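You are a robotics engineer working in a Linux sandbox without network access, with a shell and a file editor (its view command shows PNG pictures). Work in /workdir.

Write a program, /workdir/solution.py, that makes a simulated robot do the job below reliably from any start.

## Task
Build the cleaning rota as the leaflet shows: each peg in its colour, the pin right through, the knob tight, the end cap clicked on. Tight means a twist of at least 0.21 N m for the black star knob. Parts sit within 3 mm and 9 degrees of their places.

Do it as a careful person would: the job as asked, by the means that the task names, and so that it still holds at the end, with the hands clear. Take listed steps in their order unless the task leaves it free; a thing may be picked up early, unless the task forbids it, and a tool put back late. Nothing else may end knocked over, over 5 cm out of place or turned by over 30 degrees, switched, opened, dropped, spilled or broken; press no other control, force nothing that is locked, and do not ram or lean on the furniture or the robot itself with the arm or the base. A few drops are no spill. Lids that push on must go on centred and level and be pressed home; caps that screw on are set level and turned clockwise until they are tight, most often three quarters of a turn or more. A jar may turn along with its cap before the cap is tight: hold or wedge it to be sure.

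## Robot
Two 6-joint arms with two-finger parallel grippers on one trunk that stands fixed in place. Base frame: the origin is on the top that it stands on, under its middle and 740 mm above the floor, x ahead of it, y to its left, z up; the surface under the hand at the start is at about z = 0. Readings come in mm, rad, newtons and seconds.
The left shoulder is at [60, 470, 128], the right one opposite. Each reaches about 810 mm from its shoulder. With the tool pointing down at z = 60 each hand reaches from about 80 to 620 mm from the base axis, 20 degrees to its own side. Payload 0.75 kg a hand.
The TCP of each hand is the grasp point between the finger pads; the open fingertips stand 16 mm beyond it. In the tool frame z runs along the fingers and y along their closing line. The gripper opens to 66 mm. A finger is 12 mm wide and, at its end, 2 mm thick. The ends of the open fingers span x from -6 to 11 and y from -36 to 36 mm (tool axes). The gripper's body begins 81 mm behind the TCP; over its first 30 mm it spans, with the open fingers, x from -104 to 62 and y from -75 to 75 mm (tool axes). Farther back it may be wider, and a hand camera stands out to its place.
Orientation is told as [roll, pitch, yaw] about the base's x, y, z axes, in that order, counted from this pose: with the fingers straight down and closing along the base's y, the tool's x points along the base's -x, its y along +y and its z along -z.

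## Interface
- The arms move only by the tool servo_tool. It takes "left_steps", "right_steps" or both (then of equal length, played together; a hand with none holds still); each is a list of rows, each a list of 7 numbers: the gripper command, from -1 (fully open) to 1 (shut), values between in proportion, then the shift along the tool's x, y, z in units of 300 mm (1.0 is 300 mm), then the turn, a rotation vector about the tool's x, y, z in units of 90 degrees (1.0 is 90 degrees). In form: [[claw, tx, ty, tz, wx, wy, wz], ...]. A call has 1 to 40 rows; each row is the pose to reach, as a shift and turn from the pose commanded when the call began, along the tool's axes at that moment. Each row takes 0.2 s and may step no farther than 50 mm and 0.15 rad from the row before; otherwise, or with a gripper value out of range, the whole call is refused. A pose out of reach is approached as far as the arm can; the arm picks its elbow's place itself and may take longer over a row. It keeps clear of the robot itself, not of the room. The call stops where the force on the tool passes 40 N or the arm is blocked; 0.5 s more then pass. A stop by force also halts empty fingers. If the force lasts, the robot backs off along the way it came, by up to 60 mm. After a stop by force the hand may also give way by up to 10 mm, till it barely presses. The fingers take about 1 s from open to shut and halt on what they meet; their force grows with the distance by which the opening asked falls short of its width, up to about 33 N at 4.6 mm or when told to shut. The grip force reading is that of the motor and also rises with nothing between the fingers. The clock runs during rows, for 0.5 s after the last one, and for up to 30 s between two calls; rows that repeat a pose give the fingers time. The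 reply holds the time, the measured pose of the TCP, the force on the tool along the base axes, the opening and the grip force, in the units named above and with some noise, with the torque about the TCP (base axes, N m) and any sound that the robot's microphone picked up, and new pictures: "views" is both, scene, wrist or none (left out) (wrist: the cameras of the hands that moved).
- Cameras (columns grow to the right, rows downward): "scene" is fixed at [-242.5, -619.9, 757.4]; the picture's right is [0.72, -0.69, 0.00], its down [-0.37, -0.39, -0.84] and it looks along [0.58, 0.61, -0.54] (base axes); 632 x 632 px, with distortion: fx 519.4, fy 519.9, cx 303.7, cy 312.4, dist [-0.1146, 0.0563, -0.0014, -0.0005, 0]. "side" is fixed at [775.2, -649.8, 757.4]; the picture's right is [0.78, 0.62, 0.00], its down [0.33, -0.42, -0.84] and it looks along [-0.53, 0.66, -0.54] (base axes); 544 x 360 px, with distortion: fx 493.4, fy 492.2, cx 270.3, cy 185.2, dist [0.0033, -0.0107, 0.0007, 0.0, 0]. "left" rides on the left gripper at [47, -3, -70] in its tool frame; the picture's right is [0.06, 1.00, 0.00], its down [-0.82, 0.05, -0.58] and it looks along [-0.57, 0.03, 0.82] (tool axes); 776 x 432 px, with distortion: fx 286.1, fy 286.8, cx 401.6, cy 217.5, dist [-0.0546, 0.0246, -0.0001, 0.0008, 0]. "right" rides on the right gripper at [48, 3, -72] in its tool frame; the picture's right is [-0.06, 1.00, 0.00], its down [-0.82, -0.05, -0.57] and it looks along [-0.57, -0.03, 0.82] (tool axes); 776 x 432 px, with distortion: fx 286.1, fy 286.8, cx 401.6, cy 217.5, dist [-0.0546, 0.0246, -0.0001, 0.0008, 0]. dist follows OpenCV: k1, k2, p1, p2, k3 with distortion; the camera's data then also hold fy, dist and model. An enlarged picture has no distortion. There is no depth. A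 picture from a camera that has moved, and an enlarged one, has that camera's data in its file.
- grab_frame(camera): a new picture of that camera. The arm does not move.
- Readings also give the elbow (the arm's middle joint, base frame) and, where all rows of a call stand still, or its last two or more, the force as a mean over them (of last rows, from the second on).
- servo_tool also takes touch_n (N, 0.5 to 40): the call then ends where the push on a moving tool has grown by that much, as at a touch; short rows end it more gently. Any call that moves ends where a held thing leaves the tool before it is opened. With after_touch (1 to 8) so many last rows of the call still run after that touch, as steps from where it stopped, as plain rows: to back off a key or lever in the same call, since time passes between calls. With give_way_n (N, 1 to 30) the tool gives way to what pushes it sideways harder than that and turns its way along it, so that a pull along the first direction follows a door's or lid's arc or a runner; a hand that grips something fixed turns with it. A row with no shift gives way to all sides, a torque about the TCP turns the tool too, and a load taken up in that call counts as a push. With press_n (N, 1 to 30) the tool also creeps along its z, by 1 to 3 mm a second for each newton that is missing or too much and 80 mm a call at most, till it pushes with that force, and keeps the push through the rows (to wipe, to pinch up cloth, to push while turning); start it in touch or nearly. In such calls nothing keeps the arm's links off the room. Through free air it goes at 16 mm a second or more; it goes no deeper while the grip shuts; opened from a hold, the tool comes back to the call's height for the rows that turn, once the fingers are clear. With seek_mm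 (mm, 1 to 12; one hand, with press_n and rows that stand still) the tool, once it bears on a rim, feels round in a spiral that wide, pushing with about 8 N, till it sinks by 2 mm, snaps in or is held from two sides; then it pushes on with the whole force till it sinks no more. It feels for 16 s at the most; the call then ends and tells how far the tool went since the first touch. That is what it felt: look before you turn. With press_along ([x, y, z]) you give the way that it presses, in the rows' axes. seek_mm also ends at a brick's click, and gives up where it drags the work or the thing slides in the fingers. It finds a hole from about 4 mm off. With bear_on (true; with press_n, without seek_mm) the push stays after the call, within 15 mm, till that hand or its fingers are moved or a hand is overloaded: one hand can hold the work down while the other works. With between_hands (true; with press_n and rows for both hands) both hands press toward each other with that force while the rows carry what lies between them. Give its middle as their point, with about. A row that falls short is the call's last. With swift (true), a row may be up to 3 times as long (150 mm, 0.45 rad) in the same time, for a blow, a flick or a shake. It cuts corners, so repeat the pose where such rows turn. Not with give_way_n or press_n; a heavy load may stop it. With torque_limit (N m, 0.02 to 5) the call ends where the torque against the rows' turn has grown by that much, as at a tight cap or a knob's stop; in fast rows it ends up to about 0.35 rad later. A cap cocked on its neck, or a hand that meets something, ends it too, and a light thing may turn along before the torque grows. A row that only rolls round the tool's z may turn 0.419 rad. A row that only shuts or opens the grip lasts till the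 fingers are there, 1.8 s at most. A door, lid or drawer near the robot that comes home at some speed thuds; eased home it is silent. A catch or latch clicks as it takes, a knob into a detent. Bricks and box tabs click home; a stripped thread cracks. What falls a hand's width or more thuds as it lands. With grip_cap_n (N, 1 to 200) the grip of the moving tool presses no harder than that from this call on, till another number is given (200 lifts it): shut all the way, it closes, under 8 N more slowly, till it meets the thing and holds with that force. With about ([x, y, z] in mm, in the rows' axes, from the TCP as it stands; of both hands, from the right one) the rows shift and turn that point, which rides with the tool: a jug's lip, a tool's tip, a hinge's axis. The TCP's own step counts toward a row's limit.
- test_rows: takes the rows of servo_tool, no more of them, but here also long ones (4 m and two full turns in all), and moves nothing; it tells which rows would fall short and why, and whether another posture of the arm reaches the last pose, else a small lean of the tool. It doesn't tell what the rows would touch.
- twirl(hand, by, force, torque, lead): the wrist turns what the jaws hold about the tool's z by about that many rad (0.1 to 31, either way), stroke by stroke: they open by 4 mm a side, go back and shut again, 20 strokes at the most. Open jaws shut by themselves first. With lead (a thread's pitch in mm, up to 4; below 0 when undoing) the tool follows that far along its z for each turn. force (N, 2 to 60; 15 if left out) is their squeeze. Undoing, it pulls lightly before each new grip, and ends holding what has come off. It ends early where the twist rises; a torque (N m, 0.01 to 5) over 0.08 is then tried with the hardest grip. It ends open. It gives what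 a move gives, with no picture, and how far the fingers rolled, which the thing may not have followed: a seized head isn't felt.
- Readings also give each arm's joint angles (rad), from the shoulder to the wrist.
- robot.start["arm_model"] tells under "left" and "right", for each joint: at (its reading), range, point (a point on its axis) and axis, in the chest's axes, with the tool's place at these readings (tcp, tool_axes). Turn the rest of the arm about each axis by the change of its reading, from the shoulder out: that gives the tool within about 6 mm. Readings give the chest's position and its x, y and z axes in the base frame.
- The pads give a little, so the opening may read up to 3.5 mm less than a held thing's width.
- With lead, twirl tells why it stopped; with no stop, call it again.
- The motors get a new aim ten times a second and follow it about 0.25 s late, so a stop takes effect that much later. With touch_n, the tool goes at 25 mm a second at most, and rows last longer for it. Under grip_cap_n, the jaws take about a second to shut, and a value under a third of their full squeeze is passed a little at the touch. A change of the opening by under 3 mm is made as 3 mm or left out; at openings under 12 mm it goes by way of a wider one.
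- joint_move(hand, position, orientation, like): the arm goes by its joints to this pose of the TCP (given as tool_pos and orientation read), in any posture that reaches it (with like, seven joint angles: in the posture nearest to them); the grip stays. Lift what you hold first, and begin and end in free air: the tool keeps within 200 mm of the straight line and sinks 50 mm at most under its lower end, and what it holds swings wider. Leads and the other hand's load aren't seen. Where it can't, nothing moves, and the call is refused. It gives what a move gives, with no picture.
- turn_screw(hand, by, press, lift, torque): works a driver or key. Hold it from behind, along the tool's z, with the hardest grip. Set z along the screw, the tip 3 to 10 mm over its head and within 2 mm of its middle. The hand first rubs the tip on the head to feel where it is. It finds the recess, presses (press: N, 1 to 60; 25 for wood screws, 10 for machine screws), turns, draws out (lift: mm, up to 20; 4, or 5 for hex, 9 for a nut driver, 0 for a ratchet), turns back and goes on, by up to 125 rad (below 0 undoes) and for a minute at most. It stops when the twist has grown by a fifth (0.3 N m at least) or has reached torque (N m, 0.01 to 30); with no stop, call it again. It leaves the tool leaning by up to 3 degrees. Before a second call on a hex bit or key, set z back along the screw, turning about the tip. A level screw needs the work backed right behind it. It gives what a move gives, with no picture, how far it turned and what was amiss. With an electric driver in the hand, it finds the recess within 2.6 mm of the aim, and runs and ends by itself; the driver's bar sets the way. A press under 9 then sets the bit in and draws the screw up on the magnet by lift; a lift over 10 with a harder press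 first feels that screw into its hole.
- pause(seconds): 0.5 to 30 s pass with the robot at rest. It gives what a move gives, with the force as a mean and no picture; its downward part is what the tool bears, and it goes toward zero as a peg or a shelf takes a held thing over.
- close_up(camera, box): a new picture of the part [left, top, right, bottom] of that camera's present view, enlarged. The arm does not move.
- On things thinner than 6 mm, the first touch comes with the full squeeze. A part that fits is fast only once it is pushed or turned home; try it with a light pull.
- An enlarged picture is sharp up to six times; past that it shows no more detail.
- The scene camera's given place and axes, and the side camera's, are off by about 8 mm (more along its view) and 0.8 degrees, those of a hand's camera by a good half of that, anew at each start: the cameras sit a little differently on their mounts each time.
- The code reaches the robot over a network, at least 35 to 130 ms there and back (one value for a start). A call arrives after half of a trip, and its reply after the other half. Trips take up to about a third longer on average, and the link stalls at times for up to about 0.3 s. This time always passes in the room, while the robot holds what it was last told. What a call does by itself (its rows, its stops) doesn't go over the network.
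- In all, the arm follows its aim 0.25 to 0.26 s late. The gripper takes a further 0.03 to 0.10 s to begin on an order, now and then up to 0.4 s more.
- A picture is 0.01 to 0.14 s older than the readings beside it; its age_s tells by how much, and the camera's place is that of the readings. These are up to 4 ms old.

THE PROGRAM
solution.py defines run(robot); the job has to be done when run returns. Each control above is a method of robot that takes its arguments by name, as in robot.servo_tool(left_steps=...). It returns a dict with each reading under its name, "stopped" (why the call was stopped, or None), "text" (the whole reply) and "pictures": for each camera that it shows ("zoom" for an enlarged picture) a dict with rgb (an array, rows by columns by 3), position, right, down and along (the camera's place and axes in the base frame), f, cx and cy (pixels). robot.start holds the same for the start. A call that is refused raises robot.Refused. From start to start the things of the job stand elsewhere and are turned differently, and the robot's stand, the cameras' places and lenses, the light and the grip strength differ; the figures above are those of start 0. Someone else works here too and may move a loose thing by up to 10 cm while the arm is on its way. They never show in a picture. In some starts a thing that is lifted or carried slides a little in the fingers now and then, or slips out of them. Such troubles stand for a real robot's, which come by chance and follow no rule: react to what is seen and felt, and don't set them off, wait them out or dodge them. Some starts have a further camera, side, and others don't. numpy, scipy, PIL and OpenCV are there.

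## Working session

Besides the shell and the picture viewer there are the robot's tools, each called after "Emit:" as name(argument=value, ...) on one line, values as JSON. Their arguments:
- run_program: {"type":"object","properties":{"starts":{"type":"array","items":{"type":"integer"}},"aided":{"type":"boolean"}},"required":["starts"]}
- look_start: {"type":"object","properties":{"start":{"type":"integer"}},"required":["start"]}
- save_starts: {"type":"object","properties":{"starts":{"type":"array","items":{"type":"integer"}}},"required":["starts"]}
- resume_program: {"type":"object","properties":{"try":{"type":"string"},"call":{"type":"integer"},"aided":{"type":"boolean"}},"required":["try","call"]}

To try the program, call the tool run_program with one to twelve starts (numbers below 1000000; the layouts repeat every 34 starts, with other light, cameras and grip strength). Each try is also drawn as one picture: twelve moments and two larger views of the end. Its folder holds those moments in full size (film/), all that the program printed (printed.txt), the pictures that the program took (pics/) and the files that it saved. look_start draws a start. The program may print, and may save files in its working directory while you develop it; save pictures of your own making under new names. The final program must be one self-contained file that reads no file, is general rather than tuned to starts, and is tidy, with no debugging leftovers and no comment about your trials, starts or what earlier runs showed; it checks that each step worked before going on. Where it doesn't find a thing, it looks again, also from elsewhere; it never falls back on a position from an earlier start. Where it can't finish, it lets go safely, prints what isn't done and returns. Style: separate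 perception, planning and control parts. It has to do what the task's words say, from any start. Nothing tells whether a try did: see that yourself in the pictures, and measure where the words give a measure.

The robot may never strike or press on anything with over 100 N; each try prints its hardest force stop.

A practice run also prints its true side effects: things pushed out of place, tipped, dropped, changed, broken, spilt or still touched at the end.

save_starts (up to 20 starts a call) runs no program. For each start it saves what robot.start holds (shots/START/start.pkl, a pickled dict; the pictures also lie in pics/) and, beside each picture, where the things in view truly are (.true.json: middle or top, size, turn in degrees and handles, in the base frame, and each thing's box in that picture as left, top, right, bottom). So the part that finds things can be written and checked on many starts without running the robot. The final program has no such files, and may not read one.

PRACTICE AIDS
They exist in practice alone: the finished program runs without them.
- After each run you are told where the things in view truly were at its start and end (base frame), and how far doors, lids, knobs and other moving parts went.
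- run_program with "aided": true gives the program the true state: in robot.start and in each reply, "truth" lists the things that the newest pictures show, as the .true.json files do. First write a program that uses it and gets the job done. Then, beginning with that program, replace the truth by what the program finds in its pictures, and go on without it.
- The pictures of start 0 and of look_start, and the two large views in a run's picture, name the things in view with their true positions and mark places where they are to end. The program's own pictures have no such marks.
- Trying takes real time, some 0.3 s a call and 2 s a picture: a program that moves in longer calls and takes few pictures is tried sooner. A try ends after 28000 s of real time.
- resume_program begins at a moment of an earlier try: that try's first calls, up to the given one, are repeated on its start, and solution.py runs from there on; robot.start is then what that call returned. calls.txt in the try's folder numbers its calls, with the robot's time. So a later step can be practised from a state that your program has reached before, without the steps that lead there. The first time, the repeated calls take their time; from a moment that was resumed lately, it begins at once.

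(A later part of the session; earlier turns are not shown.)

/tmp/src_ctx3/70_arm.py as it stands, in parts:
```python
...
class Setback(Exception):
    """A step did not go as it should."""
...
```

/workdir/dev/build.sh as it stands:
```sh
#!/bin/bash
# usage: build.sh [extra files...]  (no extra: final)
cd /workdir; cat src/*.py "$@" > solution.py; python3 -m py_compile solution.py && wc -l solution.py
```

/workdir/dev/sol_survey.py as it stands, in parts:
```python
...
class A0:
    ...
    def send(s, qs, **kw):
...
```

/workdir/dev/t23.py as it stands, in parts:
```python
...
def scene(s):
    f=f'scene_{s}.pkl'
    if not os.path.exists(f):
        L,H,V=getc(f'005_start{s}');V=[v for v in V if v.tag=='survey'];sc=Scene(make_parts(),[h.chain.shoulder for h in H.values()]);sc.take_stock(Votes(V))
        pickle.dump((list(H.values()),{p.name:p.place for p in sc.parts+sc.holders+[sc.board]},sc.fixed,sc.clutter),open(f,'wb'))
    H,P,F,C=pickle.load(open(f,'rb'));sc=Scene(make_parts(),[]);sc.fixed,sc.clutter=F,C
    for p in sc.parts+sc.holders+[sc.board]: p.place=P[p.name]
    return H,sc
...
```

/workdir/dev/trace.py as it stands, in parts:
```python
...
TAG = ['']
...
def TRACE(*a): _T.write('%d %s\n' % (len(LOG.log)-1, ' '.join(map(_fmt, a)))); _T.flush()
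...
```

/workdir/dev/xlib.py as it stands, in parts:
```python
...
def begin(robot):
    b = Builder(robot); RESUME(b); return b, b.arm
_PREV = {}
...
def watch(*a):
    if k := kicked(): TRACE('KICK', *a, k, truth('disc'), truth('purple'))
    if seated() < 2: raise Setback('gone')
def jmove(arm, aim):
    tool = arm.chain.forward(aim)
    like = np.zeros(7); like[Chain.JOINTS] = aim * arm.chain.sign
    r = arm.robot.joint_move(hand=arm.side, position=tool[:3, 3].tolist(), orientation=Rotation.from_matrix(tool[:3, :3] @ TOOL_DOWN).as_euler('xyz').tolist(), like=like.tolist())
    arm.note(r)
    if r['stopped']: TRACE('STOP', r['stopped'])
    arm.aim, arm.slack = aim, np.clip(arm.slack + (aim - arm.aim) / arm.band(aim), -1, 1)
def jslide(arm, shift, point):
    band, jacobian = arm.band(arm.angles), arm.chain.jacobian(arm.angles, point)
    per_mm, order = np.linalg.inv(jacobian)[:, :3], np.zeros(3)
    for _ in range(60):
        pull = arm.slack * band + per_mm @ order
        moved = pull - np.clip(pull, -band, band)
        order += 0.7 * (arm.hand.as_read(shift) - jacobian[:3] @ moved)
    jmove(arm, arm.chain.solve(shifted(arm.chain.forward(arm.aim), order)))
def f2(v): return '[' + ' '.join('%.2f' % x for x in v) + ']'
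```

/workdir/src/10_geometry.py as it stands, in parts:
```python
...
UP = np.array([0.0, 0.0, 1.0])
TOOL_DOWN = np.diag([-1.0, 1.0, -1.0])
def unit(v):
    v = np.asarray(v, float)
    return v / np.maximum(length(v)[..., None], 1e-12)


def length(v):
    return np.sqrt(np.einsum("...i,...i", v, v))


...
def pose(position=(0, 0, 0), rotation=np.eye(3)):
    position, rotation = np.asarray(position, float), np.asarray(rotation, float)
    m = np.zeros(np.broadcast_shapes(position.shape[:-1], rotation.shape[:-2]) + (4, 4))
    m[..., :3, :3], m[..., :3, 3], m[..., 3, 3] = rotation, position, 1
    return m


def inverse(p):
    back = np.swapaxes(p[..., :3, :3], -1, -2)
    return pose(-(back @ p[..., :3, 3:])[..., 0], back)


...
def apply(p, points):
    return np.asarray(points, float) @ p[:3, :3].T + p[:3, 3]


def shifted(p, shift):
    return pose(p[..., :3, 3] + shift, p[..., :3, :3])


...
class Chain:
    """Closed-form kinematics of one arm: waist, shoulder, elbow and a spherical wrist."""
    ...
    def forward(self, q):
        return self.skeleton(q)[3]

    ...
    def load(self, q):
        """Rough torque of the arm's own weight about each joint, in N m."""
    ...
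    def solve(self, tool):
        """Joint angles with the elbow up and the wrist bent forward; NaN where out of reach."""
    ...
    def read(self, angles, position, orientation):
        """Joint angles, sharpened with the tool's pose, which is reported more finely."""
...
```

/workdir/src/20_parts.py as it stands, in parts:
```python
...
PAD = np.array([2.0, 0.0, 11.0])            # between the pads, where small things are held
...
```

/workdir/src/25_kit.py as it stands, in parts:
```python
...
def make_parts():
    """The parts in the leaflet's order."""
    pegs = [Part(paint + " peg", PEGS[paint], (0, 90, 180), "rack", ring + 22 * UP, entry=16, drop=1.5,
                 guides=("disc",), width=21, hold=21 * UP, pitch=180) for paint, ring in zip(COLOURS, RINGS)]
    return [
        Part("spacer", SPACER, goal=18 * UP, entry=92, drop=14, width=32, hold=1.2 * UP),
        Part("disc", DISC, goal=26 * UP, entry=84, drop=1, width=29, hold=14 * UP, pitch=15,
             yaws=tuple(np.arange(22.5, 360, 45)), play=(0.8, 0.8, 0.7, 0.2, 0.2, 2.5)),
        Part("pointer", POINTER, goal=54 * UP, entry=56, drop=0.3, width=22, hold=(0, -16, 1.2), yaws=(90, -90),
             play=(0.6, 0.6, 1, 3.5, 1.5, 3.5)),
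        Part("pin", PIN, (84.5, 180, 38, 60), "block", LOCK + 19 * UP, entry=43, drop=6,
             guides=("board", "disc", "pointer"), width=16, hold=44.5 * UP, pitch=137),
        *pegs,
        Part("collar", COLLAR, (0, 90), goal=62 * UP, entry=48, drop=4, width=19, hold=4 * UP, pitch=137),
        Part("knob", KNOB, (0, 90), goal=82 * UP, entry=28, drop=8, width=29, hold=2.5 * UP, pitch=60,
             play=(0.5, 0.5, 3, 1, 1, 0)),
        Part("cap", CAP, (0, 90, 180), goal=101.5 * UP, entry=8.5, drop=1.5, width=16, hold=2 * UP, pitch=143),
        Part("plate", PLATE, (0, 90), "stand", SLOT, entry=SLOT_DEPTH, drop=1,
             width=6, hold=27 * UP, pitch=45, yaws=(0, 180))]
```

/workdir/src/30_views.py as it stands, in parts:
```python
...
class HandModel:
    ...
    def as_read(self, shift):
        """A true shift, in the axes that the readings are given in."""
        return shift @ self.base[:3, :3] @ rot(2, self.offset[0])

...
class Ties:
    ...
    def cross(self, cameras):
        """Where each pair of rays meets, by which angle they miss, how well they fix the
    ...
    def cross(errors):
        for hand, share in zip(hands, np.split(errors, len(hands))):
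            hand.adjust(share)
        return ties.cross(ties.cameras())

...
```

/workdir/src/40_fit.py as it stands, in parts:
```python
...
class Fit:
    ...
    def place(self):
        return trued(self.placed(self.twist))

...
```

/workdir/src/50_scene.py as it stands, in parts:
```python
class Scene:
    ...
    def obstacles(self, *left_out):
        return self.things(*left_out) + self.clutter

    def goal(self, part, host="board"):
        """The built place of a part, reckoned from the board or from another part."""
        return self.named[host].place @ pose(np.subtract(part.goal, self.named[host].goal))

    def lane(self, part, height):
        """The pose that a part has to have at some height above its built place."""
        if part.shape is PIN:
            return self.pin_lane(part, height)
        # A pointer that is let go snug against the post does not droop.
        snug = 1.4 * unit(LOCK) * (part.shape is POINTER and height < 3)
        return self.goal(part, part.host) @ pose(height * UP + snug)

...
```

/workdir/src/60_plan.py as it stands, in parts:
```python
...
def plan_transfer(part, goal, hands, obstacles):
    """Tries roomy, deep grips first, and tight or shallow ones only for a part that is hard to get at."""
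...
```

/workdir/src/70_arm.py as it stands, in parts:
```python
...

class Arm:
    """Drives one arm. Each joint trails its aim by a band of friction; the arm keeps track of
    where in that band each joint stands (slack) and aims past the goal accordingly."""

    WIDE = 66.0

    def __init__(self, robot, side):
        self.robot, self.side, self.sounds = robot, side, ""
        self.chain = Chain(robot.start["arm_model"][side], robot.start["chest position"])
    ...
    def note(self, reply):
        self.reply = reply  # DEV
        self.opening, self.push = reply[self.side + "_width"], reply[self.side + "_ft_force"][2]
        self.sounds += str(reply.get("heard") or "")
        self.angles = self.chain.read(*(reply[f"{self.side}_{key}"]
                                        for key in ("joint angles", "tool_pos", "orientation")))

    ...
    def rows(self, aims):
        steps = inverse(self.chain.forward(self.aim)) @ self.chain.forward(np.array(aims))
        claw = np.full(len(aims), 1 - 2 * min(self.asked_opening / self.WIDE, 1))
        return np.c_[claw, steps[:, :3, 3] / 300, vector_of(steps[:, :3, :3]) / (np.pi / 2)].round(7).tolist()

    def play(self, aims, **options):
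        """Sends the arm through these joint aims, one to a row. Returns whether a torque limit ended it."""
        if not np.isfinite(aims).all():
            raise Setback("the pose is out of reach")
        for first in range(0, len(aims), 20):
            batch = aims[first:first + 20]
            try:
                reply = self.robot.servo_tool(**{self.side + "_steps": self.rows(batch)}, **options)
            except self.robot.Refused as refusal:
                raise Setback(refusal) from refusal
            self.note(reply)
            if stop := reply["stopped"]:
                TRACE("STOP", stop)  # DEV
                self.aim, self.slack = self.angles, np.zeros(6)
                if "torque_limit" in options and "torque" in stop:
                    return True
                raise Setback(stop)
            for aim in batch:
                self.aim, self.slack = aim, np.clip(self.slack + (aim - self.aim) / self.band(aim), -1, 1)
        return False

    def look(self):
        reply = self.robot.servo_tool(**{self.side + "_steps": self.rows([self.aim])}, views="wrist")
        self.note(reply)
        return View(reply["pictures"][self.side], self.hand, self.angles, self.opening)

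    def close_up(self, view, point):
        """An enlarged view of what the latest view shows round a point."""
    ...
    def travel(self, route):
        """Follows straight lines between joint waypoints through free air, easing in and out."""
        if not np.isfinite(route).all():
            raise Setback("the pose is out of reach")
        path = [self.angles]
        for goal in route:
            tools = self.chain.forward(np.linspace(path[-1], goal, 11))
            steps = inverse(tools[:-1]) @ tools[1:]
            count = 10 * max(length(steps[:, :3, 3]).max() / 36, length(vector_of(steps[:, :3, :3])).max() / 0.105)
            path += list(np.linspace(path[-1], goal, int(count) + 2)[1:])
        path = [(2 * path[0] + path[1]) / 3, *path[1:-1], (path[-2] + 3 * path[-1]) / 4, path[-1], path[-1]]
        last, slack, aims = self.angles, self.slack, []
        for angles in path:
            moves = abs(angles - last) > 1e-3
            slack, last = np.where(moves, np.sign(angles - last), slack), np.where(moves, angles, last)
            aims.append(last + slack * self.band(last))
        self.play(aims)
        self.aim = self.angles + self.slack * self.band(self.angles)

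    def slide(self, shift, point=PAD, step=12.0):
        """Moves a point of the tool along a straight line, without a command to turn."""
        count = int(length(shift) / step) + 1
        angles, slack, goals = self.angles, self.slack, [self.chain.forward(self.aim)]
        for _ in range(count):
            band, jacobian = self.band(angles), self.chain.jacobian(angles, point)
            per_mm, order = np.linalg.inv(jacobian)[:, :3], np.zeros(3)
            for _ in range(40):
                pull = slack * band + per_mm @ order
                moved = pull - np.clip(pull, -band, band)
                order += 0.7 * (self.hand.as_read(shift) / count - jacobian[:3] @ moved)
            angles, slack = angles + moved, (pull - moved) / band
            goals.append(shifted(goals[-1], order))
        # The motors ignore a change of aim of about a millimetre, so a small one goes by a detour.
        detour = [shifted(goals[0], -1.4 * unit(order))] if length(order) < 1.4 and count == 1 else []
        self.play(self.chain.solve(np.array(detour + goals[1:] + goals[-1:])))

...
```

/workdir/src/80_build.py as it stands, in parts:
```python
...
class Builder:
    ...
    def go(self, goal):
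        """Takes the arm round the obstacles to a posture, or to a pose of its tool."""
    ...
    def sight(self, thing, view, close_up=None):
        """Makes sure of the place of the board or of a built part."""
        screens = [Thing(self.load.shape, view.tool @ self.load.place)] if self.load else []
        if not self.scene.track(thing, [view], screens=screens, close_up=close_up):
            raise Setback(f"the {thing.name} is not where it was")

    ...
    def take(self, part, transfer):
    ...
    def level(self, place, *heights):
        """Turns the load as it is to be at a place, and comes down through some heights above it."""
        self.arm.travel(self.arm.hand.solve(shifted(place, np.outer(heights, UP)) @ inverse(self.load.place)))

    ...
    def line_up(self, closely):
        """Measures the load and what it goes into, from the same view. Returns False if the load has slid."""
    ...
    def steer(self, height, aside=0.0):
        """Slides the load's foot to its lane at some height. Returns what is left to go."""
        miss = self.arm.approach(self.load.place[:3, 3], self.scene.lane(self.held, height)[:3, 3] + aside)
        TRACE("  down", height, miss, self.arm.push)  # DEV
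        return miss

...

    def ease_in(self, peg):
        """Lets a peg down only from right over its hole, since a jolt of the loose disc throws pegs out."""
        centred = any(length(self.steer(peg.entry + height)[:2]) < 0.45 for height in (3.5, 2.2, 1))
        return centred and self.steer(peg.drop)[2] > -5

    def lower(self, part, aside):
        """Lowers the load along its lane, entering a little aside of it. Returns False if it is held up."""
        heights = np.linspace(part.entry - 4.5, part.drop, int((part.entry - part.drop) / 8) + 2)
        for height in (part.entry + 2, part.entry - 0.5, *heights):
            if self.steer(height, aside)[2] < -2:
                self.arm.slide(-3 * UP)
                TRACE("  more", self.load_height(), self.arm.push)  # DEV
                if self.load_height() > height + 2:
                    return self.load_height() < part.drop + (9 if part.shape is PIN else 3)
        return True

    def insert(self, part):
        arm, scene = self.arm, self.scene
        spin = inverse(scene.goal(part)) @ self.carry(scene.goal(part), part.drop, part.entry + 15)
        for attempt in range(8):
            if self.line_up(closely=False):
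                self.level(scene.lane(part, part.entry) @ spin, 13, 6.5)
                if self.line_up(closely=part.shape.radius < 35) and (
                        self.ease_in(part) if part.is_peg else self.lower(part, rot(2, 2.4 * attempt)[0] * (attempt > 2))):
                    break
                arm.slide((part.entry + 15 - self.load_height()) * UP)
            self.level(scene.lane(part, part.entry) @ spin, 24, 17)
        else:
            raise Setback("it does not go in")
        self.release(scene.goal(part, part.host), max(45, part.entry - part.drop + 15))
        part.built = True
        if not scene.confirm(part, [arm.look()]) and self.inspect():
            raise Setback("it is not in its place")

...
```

```bash
cd /workdir && grep -v -e 'track' -e 'held' -e zoom -e '^ ' runs/025_start0/trace.txt | cut -c1-270
```

```text
2 26 [3.16 -1.35 3.60] [3.3 1.1 -17.4 -1.1 6.8 1.3] [2.2 5.7 -6.7 2.5 3.0 1.7] 1.1
3 23 [-0.16 -0.02 -0.06] [-1.0 -0.4 -14.8 -1.4 4.0 0.7] [-2.2 6.8 -6.7 2.5 3.0 -2.3] 0.8
6 21 [0.09 -0.07 -0.53] [3.6 -3.4 1.1 -1.7 -5.7 6.3] [2.2 4.0 6.7 2.3 -3.0 2.3] 1.3
7 19.5 [0.18 -0.01 -0.03] [-0.6 1.3 -0.5 -1.9 -4.5 2.0] [-2.2 6.8 6.7 2.1 -3.0 -2.1] 0.8
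8 18 [-0.43 0.11 0.08] [2.6 -0.6 1.0 -2.0 -4.4 5.3] [1.0 6.8 6.6 2.0 -3.0 1.3] 0.7
9 17 [0.24 -0.02 0.61] [3.7 -1.0 -1.1 -1.9 -1.8 5.9] [2.2 6.8 6.6 2.0 -3.0 2.3] 0.8
10 17 [0.22 0.02 0.75] [3.9 -1.8 -16.5 -1.6 7.2 5.7] [2.2 6.9 -6.6 2.2 3.0 2.1] 0.8
11 14 [-0.22 -0.02 -0.76] [3.7 -2.4 -0.2 -2.0 -2.9 6.2] [2.2 6.3 6.6 1.9 -3.0 2.3] 0.8
12 11 [-0.29 0.14 -0.43] [-0.8 -0.7 0.5 -1.9 -3.0 1.8] [-2.2 6.9 6.6 1.7 -3.0 -2.1] 0.8
13 8 [0.48 -0.04 -0.25] [3.8 1.2 -0.4 -2.0 -4.3 6.6] [2.2 6.9 6.5 1.5 -3.0 2.3] 0.8
14 5 [0.24 0.01 0.16] [4.0 1.2 -1.1 -2.2 -4.0 7.0] [2.2 6.9 6.5 1.3 -3.0 2.3] 0.8
15 3 [-0.37 0.06 0.48] [4.4 -0.6 -1.2 -2.9 -1.4 7.5] [2.2 6.9 6.5 1.2 -3.0 2.3] 0.8
16 2 [-0.48 -0.04 -0.05] [1.2 -2.3 0.5 -3.9 -1.8 4.5] [-1.3 6.9 6.4 1.2 -3.0 -1.1] 0.7
17 1.5 [-0.07 -0.01 -0.28] [-0.4 -2.5 1.5 -3.3 -3.3 2.8] [-2.2 6.6 6.4 1.1 -3.0 -2.3] 0.9
18 1 [0.40 0.37 0.08] [1.6 -1.1 0.2 -3.6 -2.8 4.3] [-2.2 6.9 6.4 1.1 -3.0 -2.3] 0.8
19 5 [0.28 0.00 0.72] [6.5 -4.5 -16.0 -3.4 7.2 8.0] [2.2 3.6 -6.5 1.6 3.0 2.3] 0.8
20 10 [-0.22 -0.41 0.49] [4.8 -16.9 -15.9 -2.9 7.2 5.7] [2.2 -7.0 -6.5 2.0 3.0 2.0] 0.8
21 15 [0.02 -0.19 -0.04] [-0.6 -14.9 -17.4 -2.3 7.8 2.0] [-2.2 -7.0 -6.6 2.3 3.0 -2.3] 0.9
22 20 [-0.39 0.24 0.05] [0.3 -15.5 -16.8 -2.3 8.1 3.0] [-2.2 -6.9 -6.6 2.5 3.0 -2.3] 0.7
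23 25 [0.14 -0.01 0.19] [4.9 -15.7 -17.1 -2.4 7.4 7.5] [2.2 -6.9 -6.7 2.5 3.0 2.1] 0.8
24 21 [-0.19 0.06 -1.18] [2.0 -12.1 -0.7 -2.6 -2.6 5.1] [-0.6 -5.1 6.7 2.2 -3.0 0] 0.8
25 17 [-0.10 -0.01 -0.25] [0.3 -0.8 0.9 -3.2 -4.5 4.0] [-2.2 6.8 6.6 1.8 -3.0 -1.0] 0.9
25 END cpu 1 mem 127
```

```bash
cd /workdir/dev && python3 - <<'E'
import pickle,numpy as np
L=pickle.load(open('/workdir/runs/025_start0/log.pkl','rb'))
for n,(name,kw,r,_) in enumerate(L[:19]):
    print(n,name[:5],r['t'],np.round(r['left_tool_pos'],2),np.round(np.subtract(r['left_tool_pos'],kw['position']),2) if 'position' in kw else '',np.round(1e3*np.subtract(r['left_orientation'],kw['orientation']),1) if 'position' in kw else '')
print(L[3][2]['text'][:200])
E
```

```text
0 start 0.0 [343.  410.9 328.9]  
1 servo 719.0 [296.4 417.5  81.1]  
2 joint 720.1 [294.2 418.6  81.1] [-4.69  0.31 -4.33] [-1.1  8.7 -2.1]
3 joint 720.9 [297.5 417.2  81.8] [-4.23  1.28 -3.98] [-1.1 10.7  0.9]
4 servo 721.6 [297.7 417.2  81.9]  Traceback (most recent call last):
  File "<stdin>", line 4, in <module>
KeyError: 't'
```

```bash
cd /workdir/dev && python3 - <<'E'
import pickle,numpy as np
L=pickle.load(open('/workdir/runs/025_start0/log.pkl','rb'))
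for n,(name,kw,r,_) in enumerate(L[:19]):
    if n>5: print(n,name[:5],r['t'],np.round(r['left_tool_pos'],2),np.round(np.subtract(r['left_tool_pos'],kw['position']),2) if 'position' in kw else '',np.round(1e3*np.subtract(r['left_orientation'],kw['orientation']),1) if 'position' in kw else '')
print(L[3][2]['text'][:300]); print(L[3][2]['left_orientation'],L[3][2]['left_joint angles'],L[3][2]['left_elbow'])
E
cat ../src/40_fit.py
```

```text
6 joint 722.9 [297.1 417.6  79.8] [-1.02 -0.24 -0.69] [-1.1  6.7  1.9]
7 joint 723.7 [296.8 417.5  77.9] [-0.93  0.75  0.12] [0.9 3.7 1.9]
8 joint 724.4 [297.4 417.4  76.3] [-0.67 -0.09  0.05] [0.9 3.7 1.9]
9 joint 725.2 [296.8 417.5  74.8] [-0.9  -0.37 -0.53] [0.9 3.7 1.9]
10 joint 726.0 [297.  417.4  74.6] [-4.66  0.3  -4.68] [-1.1 10.7  1.9]
11 joint 726.8 [297.3 417.6  73.1] [-0.89 -0.25 -0.71] [-0.1  4.7  1.9]
12 joint 727.6 [297.4 417.4  69.8] [-0.26  0.64 -0.11] [-0.1  3.7  1.9]
13 joint 728.4 [296.7 417.6  66.6] [-0.89 -0.33  0.13] [-0.1  3.7  1.9]
14 joint 729.2 [296.8 417.6  63.2] [-1.26 -0.26 -0.03] [-0.1  3.7  1.9]
15 joint 730.0 [297.4 417.5  60.9] [-0.89 -0.36 -0.49] [1.9 3.7 1.9]
16 joint 730.7 [297.4 417.5  60.5] [-0.35  0.39 -0.38] [1.9 3.7 1.9]
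17 joint 731.6 [297.1 417.5  60.2] [-0.15  0.67 -0.21] [-0.1  3.7  1.9]
18 joint 732.4 [296.6 417.   59.3] [-0.54  0.18 -0.24] [1.9 3.7 1.9]
t: 720.9
left_tool_pos: [297.5, 417.2, 81.8]
left_orientation: [-0.019, 0.009, -0.493]
left_ft_force: [-6.5, 2.6, -2.7]
left_ft_torque: [-0.09, -0.19, 0.06]
left_width: 19.4
left_finger_force: 33.4
left_joint angles: [0.204, -0.236, 0.0, 2.339, 0.019, 1.054, -0.297]
left_elbow: [48.0, 472.9, 433.9]

[-0.019, 0.009, -0.493] [0.204, -0.236, 0.0, 2.339, 0.019, 1.054, -0.297] [48.0, 472.9, 433.9]

# ======================================================================================
# Perception: fitting a shape's edges to views
# ======================================================================================

class Outline:
    """Points along those edges of a shape that a view can show, with their outward normals."""

    def __init__(self, shape, place, view, screens=(), lenient=False):
        spacing = 3 * length(apply(place, shape.middle) - view.eye) / view.focal[0]
        points, tangents, paints = shape.rims(place, view.project, spacing)
        seen = read_at(view.free, view.project(points)) & (view.depth(points) > 30)
        seen[seen] = ~shape.hides(place, view.eye, points[seen], -0.2)
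        for thing in screens:
            seen[seen] = ~thing.shape.hides(thing.place, view.eye, points[seen], 1.0)
        self.view, self.points, self.paints, self.share = view, points[seen], paints[seen], seen.mean()
        along = unit(view.project(self.points + 0.1 * unit(tangents[seen])) - view.project(self.points))
        self.normals = along[:, ::-1] * [-1, 1]
        if lenient:
            plain = (np.minimum(*self.sides(view.project(self.points))) < 0.5) | (UNPAINTED[self.paints] > 0)
            self.points, self.paints, self.normals = self.points[plain], self.paints[plain], self.normals[plain]

    def sides(self, pixels):
        """How like each edge's paint the picture is just inside and just outside of it."""
        return [LIKENESS[self.paints, read_at(self.view.labels, pixels + step * self.normals)] for step in (-2.0, 2.5)]

    def support(self, points):
        """From 0 to 1: how well the picture shows the right edge at each of the moved points."""
        pixels, (nx, ny) = self.view.project(points), self.normals.T
        edge = (read_at(self.view.edges, pixels) * np.c_[nx * nx - ny * ny, 2 * nx * ny]).sum(-1).clip(0) / 127
        return (0.25 + 0.75 * edge) * (0.25 + 0.75 * self.painted(pixels))

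    def painted(self, pixels):
        return np.maximum(np.subtract(*self.sides(pixels)), UNPAINTED[self.paints])

    def offsets(self, reach):
        """How far out along its normal each edge shows in the picture, and how surely."""
        steps = np.arange(-reach - 0.5, reach + 0.6, 0.5)
        pixels = self.view.project(self.points) + steps[:, None, None] * self.normals
        across = self.normals[:, ::-1] * [-1, 1]
        profile = np.mean([cv2.remap(self.view.rgb, (pixels + k * across).astype(np.float32), None,
                                     cv2.INTER_CUBIC) for k in (-1, 0, 1)], 0)
        slope = 2 * ndimage.gaussian_filter1d(profile, 1.3, 0, 1, mode="nearest") / (profile.mean((0, 2))[:, None] + 30)
        strength = length(slope) * (slope.sum(-1) * SHADE[self.paints] >= 0)
        low, peak, high = strength[:-2], strength[1:-1], strength[2:]
        merit = ((peak > low) & (peak >= high)) * peak ** 2 / (peak ** 2 + 0.06 ** 2) \
            * (0.3 + 0.7 * self.painted(pixels[1:-1]))
        best = (merit * np.exp(-(steps[1:-1, None] / reach) ** 2)).argmax(0), np.arange(len(self.points))
        fine = 0.25 * (high - low)[best] / np.maximum((2 * peak - low - high)[best], 1e-6)
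        return steps[1:-1][best[0]] + fine.clip(-0.5, 0.5), merit[best]


class Fit:
    """Moves a shape from a guessed place to where it best matches some views. The spread tells
    how far it may shift along, and turn about, the axes of a frame, by default one at its middle.
    A lenient fit leaves out the edges that lie before something of the same colour."""

    def __init__(self, shape, place, views, spread, frame=None, screens=(), lenient=False):
        self.shape, self.guess, self.screens, self.lenient = shape, place, screens, lenient
        self.spread, middle = np.r_[spread[:3], np.radians(spread[3:])], apply(place, shape.middle)
        self.frame, self.twist = pose(middle) if frame is None else frame, np.zeros(6)
        merits = [view.shows(middle, shape.radius) / length(view.eye - middle) for view in views]
        self.views = [views[k] for k in np.argsort(merits)[-7:]]

    def placed(self, twist):
        twist = twist * self.spread
        move = pose(twist[..., :3], Rotation.from_rotvec(twist[..., 3:]).as_matrix())
        return self.frame @ move @ inverse(self.frame) @ self.guess

    @property
    def place(self):
        return trued(self.placed(self.twist))

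    def outlines(self):
        outlines = [Outline(self.shape, self.place, view, self.screens, self.lenient) for view in self.views]
        return [outline for outline in outlines if len(outline.points) > 5]

    def search(self, tries=400):
        chance = np.random.default_rng(0)
        for width in (1.0, 0.4, 0.15):
            twists = self.twist + width * np.vstack([np.zeros(6), chance.normal(size=(tries, 6))])
            moves, total = self.placed(twists) @ inverse(self.place), np.zeros(len(twists))
            for outline in self.outlines():
                total += outline.support(outline.points @ moves[:, :3, :3].transpose(0, 2, 1)
                                         + moves[:, None, :3, 3]).sum(1)
            self.twist = twists[total.argmax()] * (self.spread > 0)
        return self

    def refine(self, *close_ups):
        self.views = [*self.views, *close_ups]
        for reach in (3.5, 2.5, 2.0):
            moves = self.placed(self.twist + 1e-3 * np.eye(6)) @ inverse(self.place)
            slopes, offsets, merits = [np.zeros((0, 7))], [[]], [[]]
            for outline in self.outlines():
                pixels = outline.view.project(outline.points)
                shifts = [outline.view.project(apply(move, outline.points)) - pixels for move in moves]
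                # The last unknown is by how much blur and glare swell all the edges.
                slopes.append(np.c_[1e3 * (shifts * outline.normals).sum(-1).T, np.full(len(pixels), 0.2)])
                offset, merit = outline.offsets(reach)
                offsets.append(offset)
                merits.append(merit)
            slopes, offsets, merits = map(np.concatenate, (slopes, offsets, merits))
            change = np.zeros(7)
            for scale in (reach / 2, reach / 3, 0.6, 0.6):
                weighted = slopes.T * 3 * merits / (1 + ((offsets - slopes @ change) / scale) ** 2) ** 1.5
                change = np.linalg.solve(weighted @ slopes + np.eye(7), weighted @ offsets - np.r_[self.twist, 0])
            self.twist = self.twist + change[:6]
        outlines = self.outlines()
        self.seen = sum(outline.share for outline in outlines)
        self.score = sum(o.share * o.support(o.points).mean() for o in outlines) / (self.seen + 0.02)
        return self
```

```bash
cd /workdir/dev; cat > xb.py <<'E'

def _run(robot):
    b, arm = begin(robot)
    peg = b.held; disc = b.scene.named['disc']
    radial = unit((b.scene.goal(peg) - b.scene.board.place)[:3, 3] * [1, 1, 0]); tang = np.cross(UP, radial); A = np.array([radial, tang, UP])
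    def foot(h, off=0):
        p = b.load.place[:3, 3]
        jslide(arm, H + h * UP + off - apply(arm.tool, p), p); watch(h)
    def meas(*a):
        v = arm.look(); b.sight(disc, v, arm.close_up(v, apply(v.tool, b.load.middle)))
        TRACE(*a, 'peg', f2(A @ (apply(arm.tool, b.load.place[:3, 3]) - H)), 'hole', f2(A @ (b.scene.lane(peg, 0)[:3, 3] - H)))
    H = b.scene.lane(peg, 0)[:3, 3]
    foot(27); foot(23)
    for h in (22, 20, 18, 17):
        foot(h); b.line_up(True); TRACE(h, 'load', f2(b.load.place[:3, 3]), f2(57.3 * (arm.tool @ b.load.place)[:2, 2]), 'hole', f2(A @ (b.scene.lane(peg, 0)[:3, 3] - H)))
    H = b.scene.lane(peg, 0)[:3, 3]
    foot(16.5); foot(14.5)
    for h in (12.5, 4):
        foot(h + 2); foot(h); meas(h)
        for d, name in ((1.8 * tang, 't'), (1.3 * radial, 'r')):
            for s in (1, -1, 0.4): foot(h, s * d); meas(name)
E
cd .. && bash dev/build.sh dev/trace.py dev/xlib.py dev/xb.py dev/res.py
```

```text
1932 solution.py
```

Emit:
resume_program(try="021_start0", call=410, aided=true)

```text
start 0: the program ran to its end; ended at 757 s after 60 calls; force stops 0; side effects: rt peg purple is still touched; picture: runs/026_start0/film.png
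truly, at the start (base frame, mm): rota board middle [328.0, 367.0, 55.0], turned -89.0 degrees; flat spacer middle [160.0, -46.0, 4.0], turned -175.0 degrees; rota disc middle [236.0, 622.0, 14.0], turned -61.0 degrees; red room peg middle [321.0, 72.0, 26.0], turned -90.0 degrees; orange room peg middle [369.0, 118.0, 26.0], turned -90.0 degrees; yellow room peg middle [321.0, 164.0, 26.0], turned -90.0 degrees; green room peg middle [333.0, -40.0, 20.0], turned 119.0 degrees; blue room peg middle [369.0, 72.0, 26.0], turned -90.0 degrees; purple room peg middle [267.0, 210.0, 20.0], turned 39.0 degrees; black room peg middle [320.0, 207.0, 20.0], turned 96.0 degrees; white room peg middle [369.0, 26.0, 26.0], turned -90.0 degrees; red pointer middle [430.0, 675.0, 4.0], turned -118.0 degrees; lock pin middle [415.0, -35.0, 7.0], turned 80.0 degrees; tall collar middle [251.0, 167.0, 10.0], turned -4.0 degrees; title plate middle [430.0, 124.0, 31.0], turned -90.0 degrees; black star knob middle [226.0, 53.0, 8.0], turned 11.0 degrees
truly, at the end (base frame, mm): rota board middle [328.0, 367.0, 55.0], turned -89.0 degrees; rota disc middle [319.0, 366.0, 40.0], turned -89.0 degrees; red room peg middle [373.0, 345.0, 41.0], turned -38.0 degrees; orange room peg middle [342.0, 312.0, 41.0], turned -73.0 degrees; yellow room peg middle [298.0, 312.0, 41.0], turned -115.0 degrees; green room peg middle [266.0, 343.0, 42.0], turned -150.0 degrees; blue room peg middle [265.0, 387.0, 42.0], turned -98.0 degrees; purple room peg middle [296.0, 419.0, 46.0], turned 55.0 degrees; black room peg middle [340.0, 420.0, 42.0], turned 149.0 degrees; white room peg middle [372.0, 389.0, 42.0], turned -6.0 degrees; red pointer middle [294.0, 366.0, 56.0], turned -90.0 degrees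; lock pin middle [286.0, 366.0, 48.0], turned -101.0 degrees; tall collar middle [251.0, 167.0, 10.0], turned -4.0 degrees; title plate middle [430.0, 124.0, 31.0], turned -90.0 degrees; black star knob middle [226.0, 53.0, 8.0], turned 11.0 degrees; end cap middle [409.0, 588.0, 8.0], turned 82.0 degrees
```

```bash
cd /workdir && grep -v -e 'track' -e 'held' -e zoom -e '^ ' runs/026_start0/trace.txt | cut -c1-270
```

```text
5 22 load [1.78 0.10 36.44] [1.45 -0.53] hole [-0.09 0.10 -0.24]
8 20 load [1.83 0.09 36.35] [1.12 -0.47] hole [-0.01 -0.10 -0.01]
11 18 load [1.87 0.07 36.35] [0.90 -0.41] hole [-0.03 -0.03 -0.20]
14 17 load [1.82 0.07 36.35] [0.80 -0.33] hole [-0.01 0.19 -0.05]
20 12.5 peg [0.40 0.35 12.26] hole [0.11 -0.09 0.06]
23 t peg [0.27 1.07 12.07] hole [0.02 0.27 -0.12]
26 t peg [-0.25 -1.18 12.35] hole [0.13 -0.76 0.01]
29 t peg [0.33 0.17 13.11] hole [0.08 -0.73 -0.01]
32 r peg [0.59 -0.01 12.90] hole [0.05 -0.62 -0.04]
35 r peg [-0.67 -0.57 12.44] hole [-0.05 -0.66 0.07]
38 r peg [-0.16 0.59 12.49] hole [-0.14 -0.16 -0.01]
42 4 peg [0.31 0.22 3.52] hole [-0.12 -0.58 -0.07]
45 t peg [0.57 1.24 3.94] hole [-0.03 0.59 0.15]
48 t peg [-0.30 -1.62 3.93] hole [0.03 -1.50 0.00]
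51 t peg [-0.15 0.50 4.14] hole [-0.12 -0.32 -0.04]
54 r peg [0.83 0.47 4.45] hole [0.06 -0.19 0.10]
57 r peg [-0.46 0.07 3.38] hole [0.01 -0.25 -0.11]
60 r peg [-0.52 -0.85 4.48] hole [-0.30 -0.58 -0.08]
60 END cpu 6 mem 138
```

```bash
cd /workdir/dev; cat > xc.py <<'E'

def _run(robot):
    arm = Arm(robot, 'left'); _ST['maps'] = []
    q0 = arm.chain.solve(pose([320, 380, 175], TOOL_DOWN))
    arm.travel([q0])
    for j in range(5):
        for s in (-1, 1):
            TAG[0] = 'step%d' % j
            arm.play([arm.aim + s * 0.1 * np.eye(6)[j]])
            for k in range(3): arm.note(robot.pause(seconds=0.5 if k < 2 else 3))
    rng = np.random.default_rng(1)
    for step in (0.5, 1, 2):
        TAG[0] = 'up'; jmove(arm, arm.chain.solve(pose([320, 380, 185], TOOL_DOWN)))
        jmove(arm, arm.chain.solve(pose([320, 380, 170], TOOL_DOWN)))
        TAG[0] = 'down%s' % step
        for z in np.arange(170 - step, 155, -step): jmove(arm, arm.chain.solve(pose([320, 380, z], TOOL_DOWN)))
        TAG[0] = 'pause'
        for k in range(3): arm.note(robot.pause(seconds=1.0))
E
cd .. && bash dev/build.sh dev/trace.py dev/xlib.py dev/xc.py; cat dev/lib.py | head -30
```

```text
1928 solution.py
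import glob,os,sys,time
def TRACE(*a): pass
for f in sorted(glob.glob('/workdir/src/*.py')): exec(compile(open(f).read(),f,'exec'))
from common import *
np.set_printoptions(precision=2,suppress=True,linewidth=170)
def mkhands(d):
    H={}
    for h in ('left','right'):
        c=Chain(d['arm_model'][h],d['chest position'])
        q=c.read(d[h+'_joint angles'],d[h+'_tool_pos'],d[h+'_orientation']);p=d['pictures'][h]
        H[h]=HandModel(c,inverse(c.forward(q))@pose(p['position'],Rotation.from_matrix(np.c_[p['right'],p['down'],p['along']]).as_matrix()))
    return H
def loadrun(run,tags=None):
    L=pickle.load(open(f'/workdir/runs/{run}/log.pkl','rb'));H=mkhands(L[0][2])
    files={c:sorted(glob.glob(f'/workdir/runs/{run}/pics/*_{c}.png'),key=lambda f:int(os.path.basename(f).split('_')[0])) for c in ('left','right','zoom','scene','side')}
    V=[];last=None
    for c in files:
        k=sum(c in r['pictures'] for _,_,r,_ in L);files[c]=files[c][len(files[c])-k:] if k else []
    for n,(name,kw,r,tag) in enumerate(L):
        if 'left_tool_pos' in r: last=r
        for c,p in r['pictures'].items():
            f=files[c].pop(0) if files[c] else None;h=kw['camera'] if c=='zoom' else c
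            if f and h in H and (tags is None or tag in tags) and name!='start':
                q=H[h].chain.read(last[h+'_joint angles'],last[h+'_tool_pos'],last[h+'_orientation'])
                v=View(dict(p,rgb=np.array(Image.open(f))[...,:3]),H[h],q,last[h+'_width']);v.tag=tag;v.side=h;v.file=f;v.call=n;v.zoom=c=='zoom';v.exposure=.77 if v.zoom else 1;V.append(v)
    return L,H,V
```

Emit:
run_program(starts=[0], aided=true)

```text
start 0: the program ran to its end; ended at 125 s after 106 calls; force stops 0; side effects: none; picture: runs/027_start0/film.png
truly, at the start (base frame, mm): rota board middle [328.0, 367.0, 55.0], turned -89.0 degrees; flat spacer middle [160.0, -46.0, 4.0], turned -175.0 degrees; rota disc middle [236.0, 622.0, 14.0], turned -61.0 degrees; red room peg middle [321.0, 72.0, 26.0], turned -90.0 degrees; orange room peg middle [369.0, 118.0, 26.0], turned -90.0 degrees; yellow room peg middle [321.0, 164.0, 26.0], turned -90.0 degrees; green room peg middle [333.0, -40.0, 20.0], turned 119.0 degrees; blue room peg middle [369.0, 72.0, 26.0], turned -90.0 degrees; purple room peg middle [267.0, 210.0, 20.0], turned 39.0 degrees; black room peg middle [320.0, 207.0, 20.0], turned 96.0 degrees; white room peg middle [369.0, 26.0, 26.0], turned -90.0 degrees; red pointer middle [430.0, 675.0, 4.0], turned -118.0 degrees; lock pin middle [415.0, -35.0, 7.0], turned 80.0 degrees; tall collar middle [251.0, 167.0, 10.0], turned -4.0 degrees; title plate middle [430.0, 124.0, 31.0], turned -90.0 degrees; black star knob middle [226.0, 53.0, 8.0], turned 11.0 degrees
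truly, at the end (base frame, mm): rota board middle [328.0, 367.0, 55.0], turned -89.0 degrees; flat spacer middle [160.0, -46.0, 4.0], turned -175.0 degrees; rota disc middle [236.0, 622.0, 14.0], turned -61.0 degrees; red room peg middle [321.0, 72.0, 26.0], turned -90.0 degrees; orange room peg middle [369.0, 118.0, 26.0], turned -90.0 degrees; yellow room peg middle [321.0, 164.0, 26.0], turned -90.0 degrees; green room peg middle [333.0, -40.0, 20.0], turned 119.0 degrees; blue room peg middle [369.0, 72.0, 26.0], turned -90.0 degrees; purple room peg middle [267.0, 210.0, 20.0], turned 39.0 degrees; black room peg middle [320.0, 207.0, 20.0], turned 96.0 degrees; white room peg middle [369.0, 26.0, 26.0], turned -90.0 degrees; red pointer middle [430.0, 675.0, 4.0], turned -118.0 degrees; lock pin middle [415.0, -35.0, 7.0], turned 80.0 degrees; tall collar middle [251.0, 167.0, 10.0], turned -4.0 degrees; title plate middle [430.0, 124.0, 31.0], turned -90.0 degrees; black star knob middle [226.0, 53.0, 8.0], turned 11.0 degrees
```

```bash
cd /workdir/dev && cat > t60.py <<'E'
import sys,pickle,glob
exec(''.join(open(f).read() for f in sorted(glob.glob('../src/*.py'))[:2]))
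np.set_printoptions(precision=1,suppress=True,linewidth=200)
L=pickle.load(open(f'/workdir/runs/{sys.argv[1]}/log.pkl','rb'));s=L[0][2];ch=Chain(s['arm_model']['left'],s['chest position'])
Q=np.array([ch.read(r['left_joint angles'],r['left_tool_pos'],r['left_orientation']) for _,_,r,_ in L])*1e3
for n,(name,kw,r,tag) in enumerate(L):
    if tag.startswith('step') and name=='servo_tool':
        j=int(tag[4]);print(tag,round(Q[n+3,j]-Q[n-1,j],1),Q[n:n+3,j]-Q[n+3,j],[round(L[n+k][2]['t']-L[n-1][2]['t'],1) for k in range(4)])
for t in ('down0.5','down1','down2'):
    N=[n for n,l in enumerate(L) if l[3]==t]
    A=np.array([ch.solve(pose(L[n][1]['position'],TOOL_DOWN)) for n in N])*1e3
    N+=[N[-1]+1,N[-1]+2,N[-1]+3];A=np.vstack([A]+[A[-1]]*3)
    print(t)
    for j in (1,2,4):print(' q',j,(A-Q[N])[:,j])
    print(' x',np.array([L[n][2]['left_tool_pos'][0]-320 for n in N]))
E
python3 t60.py 027_start0
```

```text
step0 -101.3 [ 0.1  0.1 -0. ] [0.8, 1.8, 2.9, 6.4]
step0 92.6 [-0.1 -0.2  0. ] [0.8, 1.9, 2.9, 6.6]
step1 -102.5 [2.4 1.8 0.3] [0.8, 1.8, 2.9, 6.5]
step1 86.0 [-2.4 -0.7 -0.6] [0.7, 1.8, 2.8, 6.4]
step2 -96.6 [6.8 3.4 1.7] [0.9, 1.9, 3.0, 6.5]
step2 87.5 [-6.8 -2.5 -2.1] [0.8, 1.9, 2.9, 6.5]
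step3 -96.1 [5.6 1.3 1.1] [0.8, 1.8, 2.9, 6.4]
step3 93.1 [-2.5  0.1 -0.2] [0.8, 1.9, 2.9, 6.5]
step4 -101.8 [2.5 1.  0.9] [0.8, 1.8, 2.9, 6.4]
step4 102.7 [-5.4 -0.5 -0.5] [0.9, 2.0, 3.0, 6.6]
down0.5
 q 1 [-0.1 -0.2 -0.8 -1.8 -1.7 -1.1 -1.1 -1.4 -1.6 -1.1 -0.5 -1.  -0.3 -0.5 -1.4 -0.2 -0.   0.1 -0.1 -0.4 -0.5 -0.4 -0.8 -0.9 -0.8 -0.5 -0.7 -0.3 -0.4 -0.4 -0.7 -0.3]
 q 2 [-2.  -1.3 -1.5 -1.4 -0.3 -1.1  0.1  0.  -2.3 -1.4 -1.  -0.5  0.1 -0.7  0.1 -3.4 -2.  -2.4 -1.2 -1.4 -0.1 -1.  -1.5 -0.5 -0.  -1.1 -1.5 -0.6 -1.1 -2.1 -2.3 -3.4]
 q 4 [-2.7 -4.  -3.  -2.2 -3.7 -1.6 -3.9 -2.1 -2.8 -2.8 -3.8 -2.3 -3.5 -2.  -2.3 -2.4 -3.9 -1.9 -3.9 -2.5 -4.6 -4.1 -2.  -4.1 -3.8 -2.2 -1.9 -3.5 -2.3 -1.9 -2.4 -1.9]
 x [-1.1 -1.2 -0.9 -0.7 -0.7 -0.6 -0.7 -0.4 -1.1 -1.  -1.  -0.5 -0.5 -0.4 -0.4 -1.4 -1.3 -1.  -1.  -0.8 -0.8 -1.  -0.9 -1.  -0.7 -0.8 -0.8 -0.9 -0.7 -0.9 -1.1 -1.2]
down1
 q 1 [-4.2 -3.6 -2.6 -2.5 -1.3 -0.5 -0.2 -0.5  0.1 -0.8 -0.2 -0.9  0.1 -0.2 -0.4 -0.6 -0.5]
 q 2 [-1.2 -0.9 -1.1 -0.7 -0.9 -3.1 -1.6 -0.2 -1.9  0.  -0.2 -0.6 -0.6 -0.3 -1.8 -2.4 -3.1]
 q 4 [-3.8 -4.1 -1.7 -2.  -1.5 -2.2 -1.8 -3.1 -1.5 -3.2 -4.6 -3.7 -4.3 -3.3 -2.5 -2.3 -2. ]
 x [-0.8 -0.9 -0.5 -0.4 -0.5 -1.2 -0.7 -0.7 -0.8 -0.7 -1.1 -1.  -1.  -0.8 -0.9 -1.1 -1.2]
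down2
 q 1 [-3.8 -2.3 -0.8 -0.6 -0.8 -0.7 -0.2 -0.6 -1.1 -1.3]
 q 2 [-2.1 -1.1 -1.9 -0.4 -1.4 -0.  -0.2 -0.7 -1.8 -2.3]
 q 4 [-1.9 -2.9 -1.6 -2.9 -2.8 -3.9 -3.7 -3.7 -1.9 -1.7]
 x [-0.8 -0.8 -0.7 -0.7 -0.8 -0.8 -0.8 -0.9 -0.7 -0.8]
```

```bash
cd /workdir && python3 - <<'E'
p='src/70_arm.py';s=open(p).read()
a=s.index("    def play(self, aims");b=s.index("    def look(self)")
s=s[:a]+'''    def send(self, control, aims, **arguments):
        """Gives the robot an order that leads through these aims. Returns whether a torque limit ended it."""
        try:
            reply = control(**arguments)
        except self.robot.Refused as refusal:
            raise Setback(refusal) from refusal
        self.note(reply)
        if stop := reply["stopped"]:
            TRACE("STOP", stop)  # DEV
            self.aim, self.slack = self.angles, np.zeros(6)
            if "torque_limit" in arguments and "torque" in stop:
                return True
            raise Setback(stop)
        for aim in aims:
            self.aim, self.slack = aim, np.clip(self.slack + (aim - self.aim) / self.band(aim), -1, 1)
        return False

    def play(self, aims, **options):
        """Sends the arm through these joint aims, one to a row. Returns whether a torque limit ended it."""
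        batches = np.split(reachable(aims), range(20, len(aims), 20))
        return any(self.send(self.robot.servo_tool, batch, **{self.side + "_steps": self.rows(batch)}, **options)
                   for batch in batches)

    def glide(self, aim):
        """A short move by the joints, which ends more exactly than a row."""
        tool, like = self.chain.forward(reachable(aim)), np.zeros(7)
        like[Chain.JOINTS] = aim * self.chain.sign
        self.send(self.robot.joint_move, [aim], hand=self.side, position=tool[:3, 3].tolist(), like=like.tolist(),
                  orientation=Rotation.from_matrix(tool[:3, :3] @ TOOL_DOWN).as_euler("xyz").tolist())

'''+s[b:]
s=s.replace('''        if not np.isfinite(route).all():
            raise Setback("the pose is out of reach")
        path = [self.angles]
        for goal in route:
''','''        path = [self.angles]
        for goal in reachable(route):
''')
s=s.replace('''class Arm:''','''def reachable(angles):
    if not np.isfinite(angles).all():
        raise Setback("the pose is out of reach")
    return np.asarray(angles)


class Arm:''')
a=s.index("    def slide(self")
s=s[:a]+'''    def settle(self, tool):
        """Glides to a pose nearby; unlike after rows, the aim of the motors is then known exactly."""
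        angles, slack = self.angles, self.slack
        self.glide(self.hand.solve(tool))
        self.slack = np.where(abs(self.angles - angles) > 1.2e-3, np.sign(self.angles - angles), slack / 2)

    def straight(self, shift, point, count):
        """Poses to aim at, none of them turned, that move a point of the tool in equal steps."""
        angles, slack, goals = self.angles, self.slack, [self.chain.forward(self.aim)]
        for _ in range(count):
            band, jacobian = self.band(angles), self.chain.jacobian(angles, point)
            per_mm, order = np.linalg.inv(jacobian)[:, :3], np.zeros(3)
            for _ in range(40):
                pull = slack * band + per_mm @ order
                moved = pull - np.clip(pull, -band, band)
                order += 0.7 * (self.hand.as_read(shift) / count - jacobian[:3] @ moved)
            angles, slack = angles + moved, (pull - moved) / band
            goals.append(shifted(goals[-1], order))
        return goals

    def slide(self, shift, point=PAD, step=12.0):
        """Moves a point of the tool along a straight line."""
        start, *goals = self.straight(shift, point, int(length(shift) / step) + 1)
        # The motors ignore a row of about a millimetre, so a small one goes by a detour.
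        order = (goals[-1] - start)[:3, 3]
        detour = [shifted(start, -1.4 * unit(order))] if length(order) < 1.4 else []
        self.play(self.chain.solve(np.array(detour + goals + goals[-1:])))

    def approach(self, point, target, finely=False):
        """Slides a point of the tool slowly to a target. A sideways miss as small as the arm's own
        scatter is corrected only in part. Returns what is left to go."""
        miss, scatter = target - apply(self.tool, point), 0.08 if finely else 0.2
        share = 1 - scatter / (scatter + length(miss[:2]) ** 2)
        if finely:
            self.glide(self.chain.solve(self.straight(miss * [share, share, 1], point, 1)[-1]))
        else:
            self.slide(miss * [share, share, 1], point, 4)
        return target - apply(self.tool, point)
'''
open(p,'w').write(s)
p='src/80_build.py';s=open(p).read()
s=s.replace('''self.scene.lane(self.held, height)[:3, 3] + aside)
        TRACE("  down", height, miss, self.arm.push)  # DEV''','''self.scene.lane(self.held, height)[:3, 3] + aside,
                                 finely=self.held.is_peg)
        TRACE("  down", height, "%.2f %.2f %.2f" % tuple(miss), self.arm.push)  # DEV''')
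a=s.index("    def ease_in(");b=s.index("    def lower(")
s=s[:a]+'''    def ease_in(self, peg):
        """Lets a peg down without rubbing it on its hole, since a jolt of the loose disc throws pegs out."""
        misses = [length(self.steer(peg.entry + height)[:2]) for height in (4, 2.5, 1)]
        if misses[-1] > 0.6:
            return False
        return all(self.steer(height)[2] > -2 for height in (*np.linspace(peg.entry - 1, 1.7, 8), peg.drop))

'''+s[b:]
s=s.replace('''                self.level(scene.lane(part, part.entry) @ spin, 13, 6.5)
''','''                for height in (11, 6.5):
                    arm.settle(scene.lane(part, part.entry + height) @ spin @ inverse(self.load.place))
''')
open(p,'w').write(s)
p='src/25_kit.py';s=open(p).read()
s=s.replace("entry=16, drop=1.5","entry=16, drop=0.8")
open(p,'w').write(s)
E
cd dev; cat > xb.py <<'E'

def _run(robot):
    b, arm = begin(robot); sc = b.scene
    note = arm.note
    def note2(r): note(r); watch(TAG[0], arm.opening, apply(arm.tool, PAD)[2])
    arm.note = note2
    global kicked
    k0 = kicked; cur = ['purple']; kicked = lambda: k0(cur[0])
    b.insert(b.held)
    for k in range(40):
        peg = sc.named[['red', 'green', 'white', 'blue', 'orange', 'purple', 'black', 'yellow'][k % 8] + ' peg']; cur[0] = peg.name[:-4]
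        v = _PREV.pop(cur[0], None)
        if v is None or not (39 < v[2] < 44 and v[4] < 10): continue
        peg.built = False; peg.place = sc.goal(peg, 'disc'); TAG[0] = 'take'
        t = plan_transfer(peg, sc.goal(peg), b.hands, sc.obstacles(peg))
        TRACE(peg.name.upper(), 'left', np.degrees(np.arctan2(t.grip[2, 0], -t.grip[2, 2])))
        slide = arm.slide
        def gentle(shift, *a, **kw):
            if shift[2] == 35:
                TAG[0] = 'out'
                for h in (3, 6, 9, 12, 15): arm.approach(b.load.place[:3, 3], foot0() + h * UP)
                shift = 20 * UP
            slide(shift, *a, **kw)
        foot0 = functools.cache(lambda: apply(arm.tool, b.load.place[:3, 3]))
        arm.slide = gentle
        b.take(peg, t); arm.slide = slide; TAG[0] = 'in'
        b.insert(peg)
E
cd .. && bash dev/build.sh dev/trace.py dev/xlib.py dev/xb.py dev/res.py
```

```text
1969 solution.py
```

```bash
cd /workdir && python3 - <<'E'
p='src/80_build.py';s=open(p).read()
s=s.replace('''                for height in (11, 6.5):
                    arm.settle(scene.lane(part, part.entry + height) @ spin @ inverse(self.load.place))
''','''                self.poise(part, scene.lane(part, part.entry) @ spin)
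''')
s=s.replace('''    def ease_in(''','''    def poise(self, part, place):
        """Brings the load to just above the place where it begins to engage."""
        if part.is_peg:
            self.arm.settle(shifted(place, 13 * UP) @ inverse(self.load.place))
            for height in (9, 6):
                self.steer(part.entry + height)
        else:
            self.level(place, 13, 6.5)

    def ease_in(''')
open(p,'w').write(s)
E
bash dev/build.sh dev/trace.py dev/xlib.py dev/xb.py dev/res.py
```

```text
1977 solution.py
```

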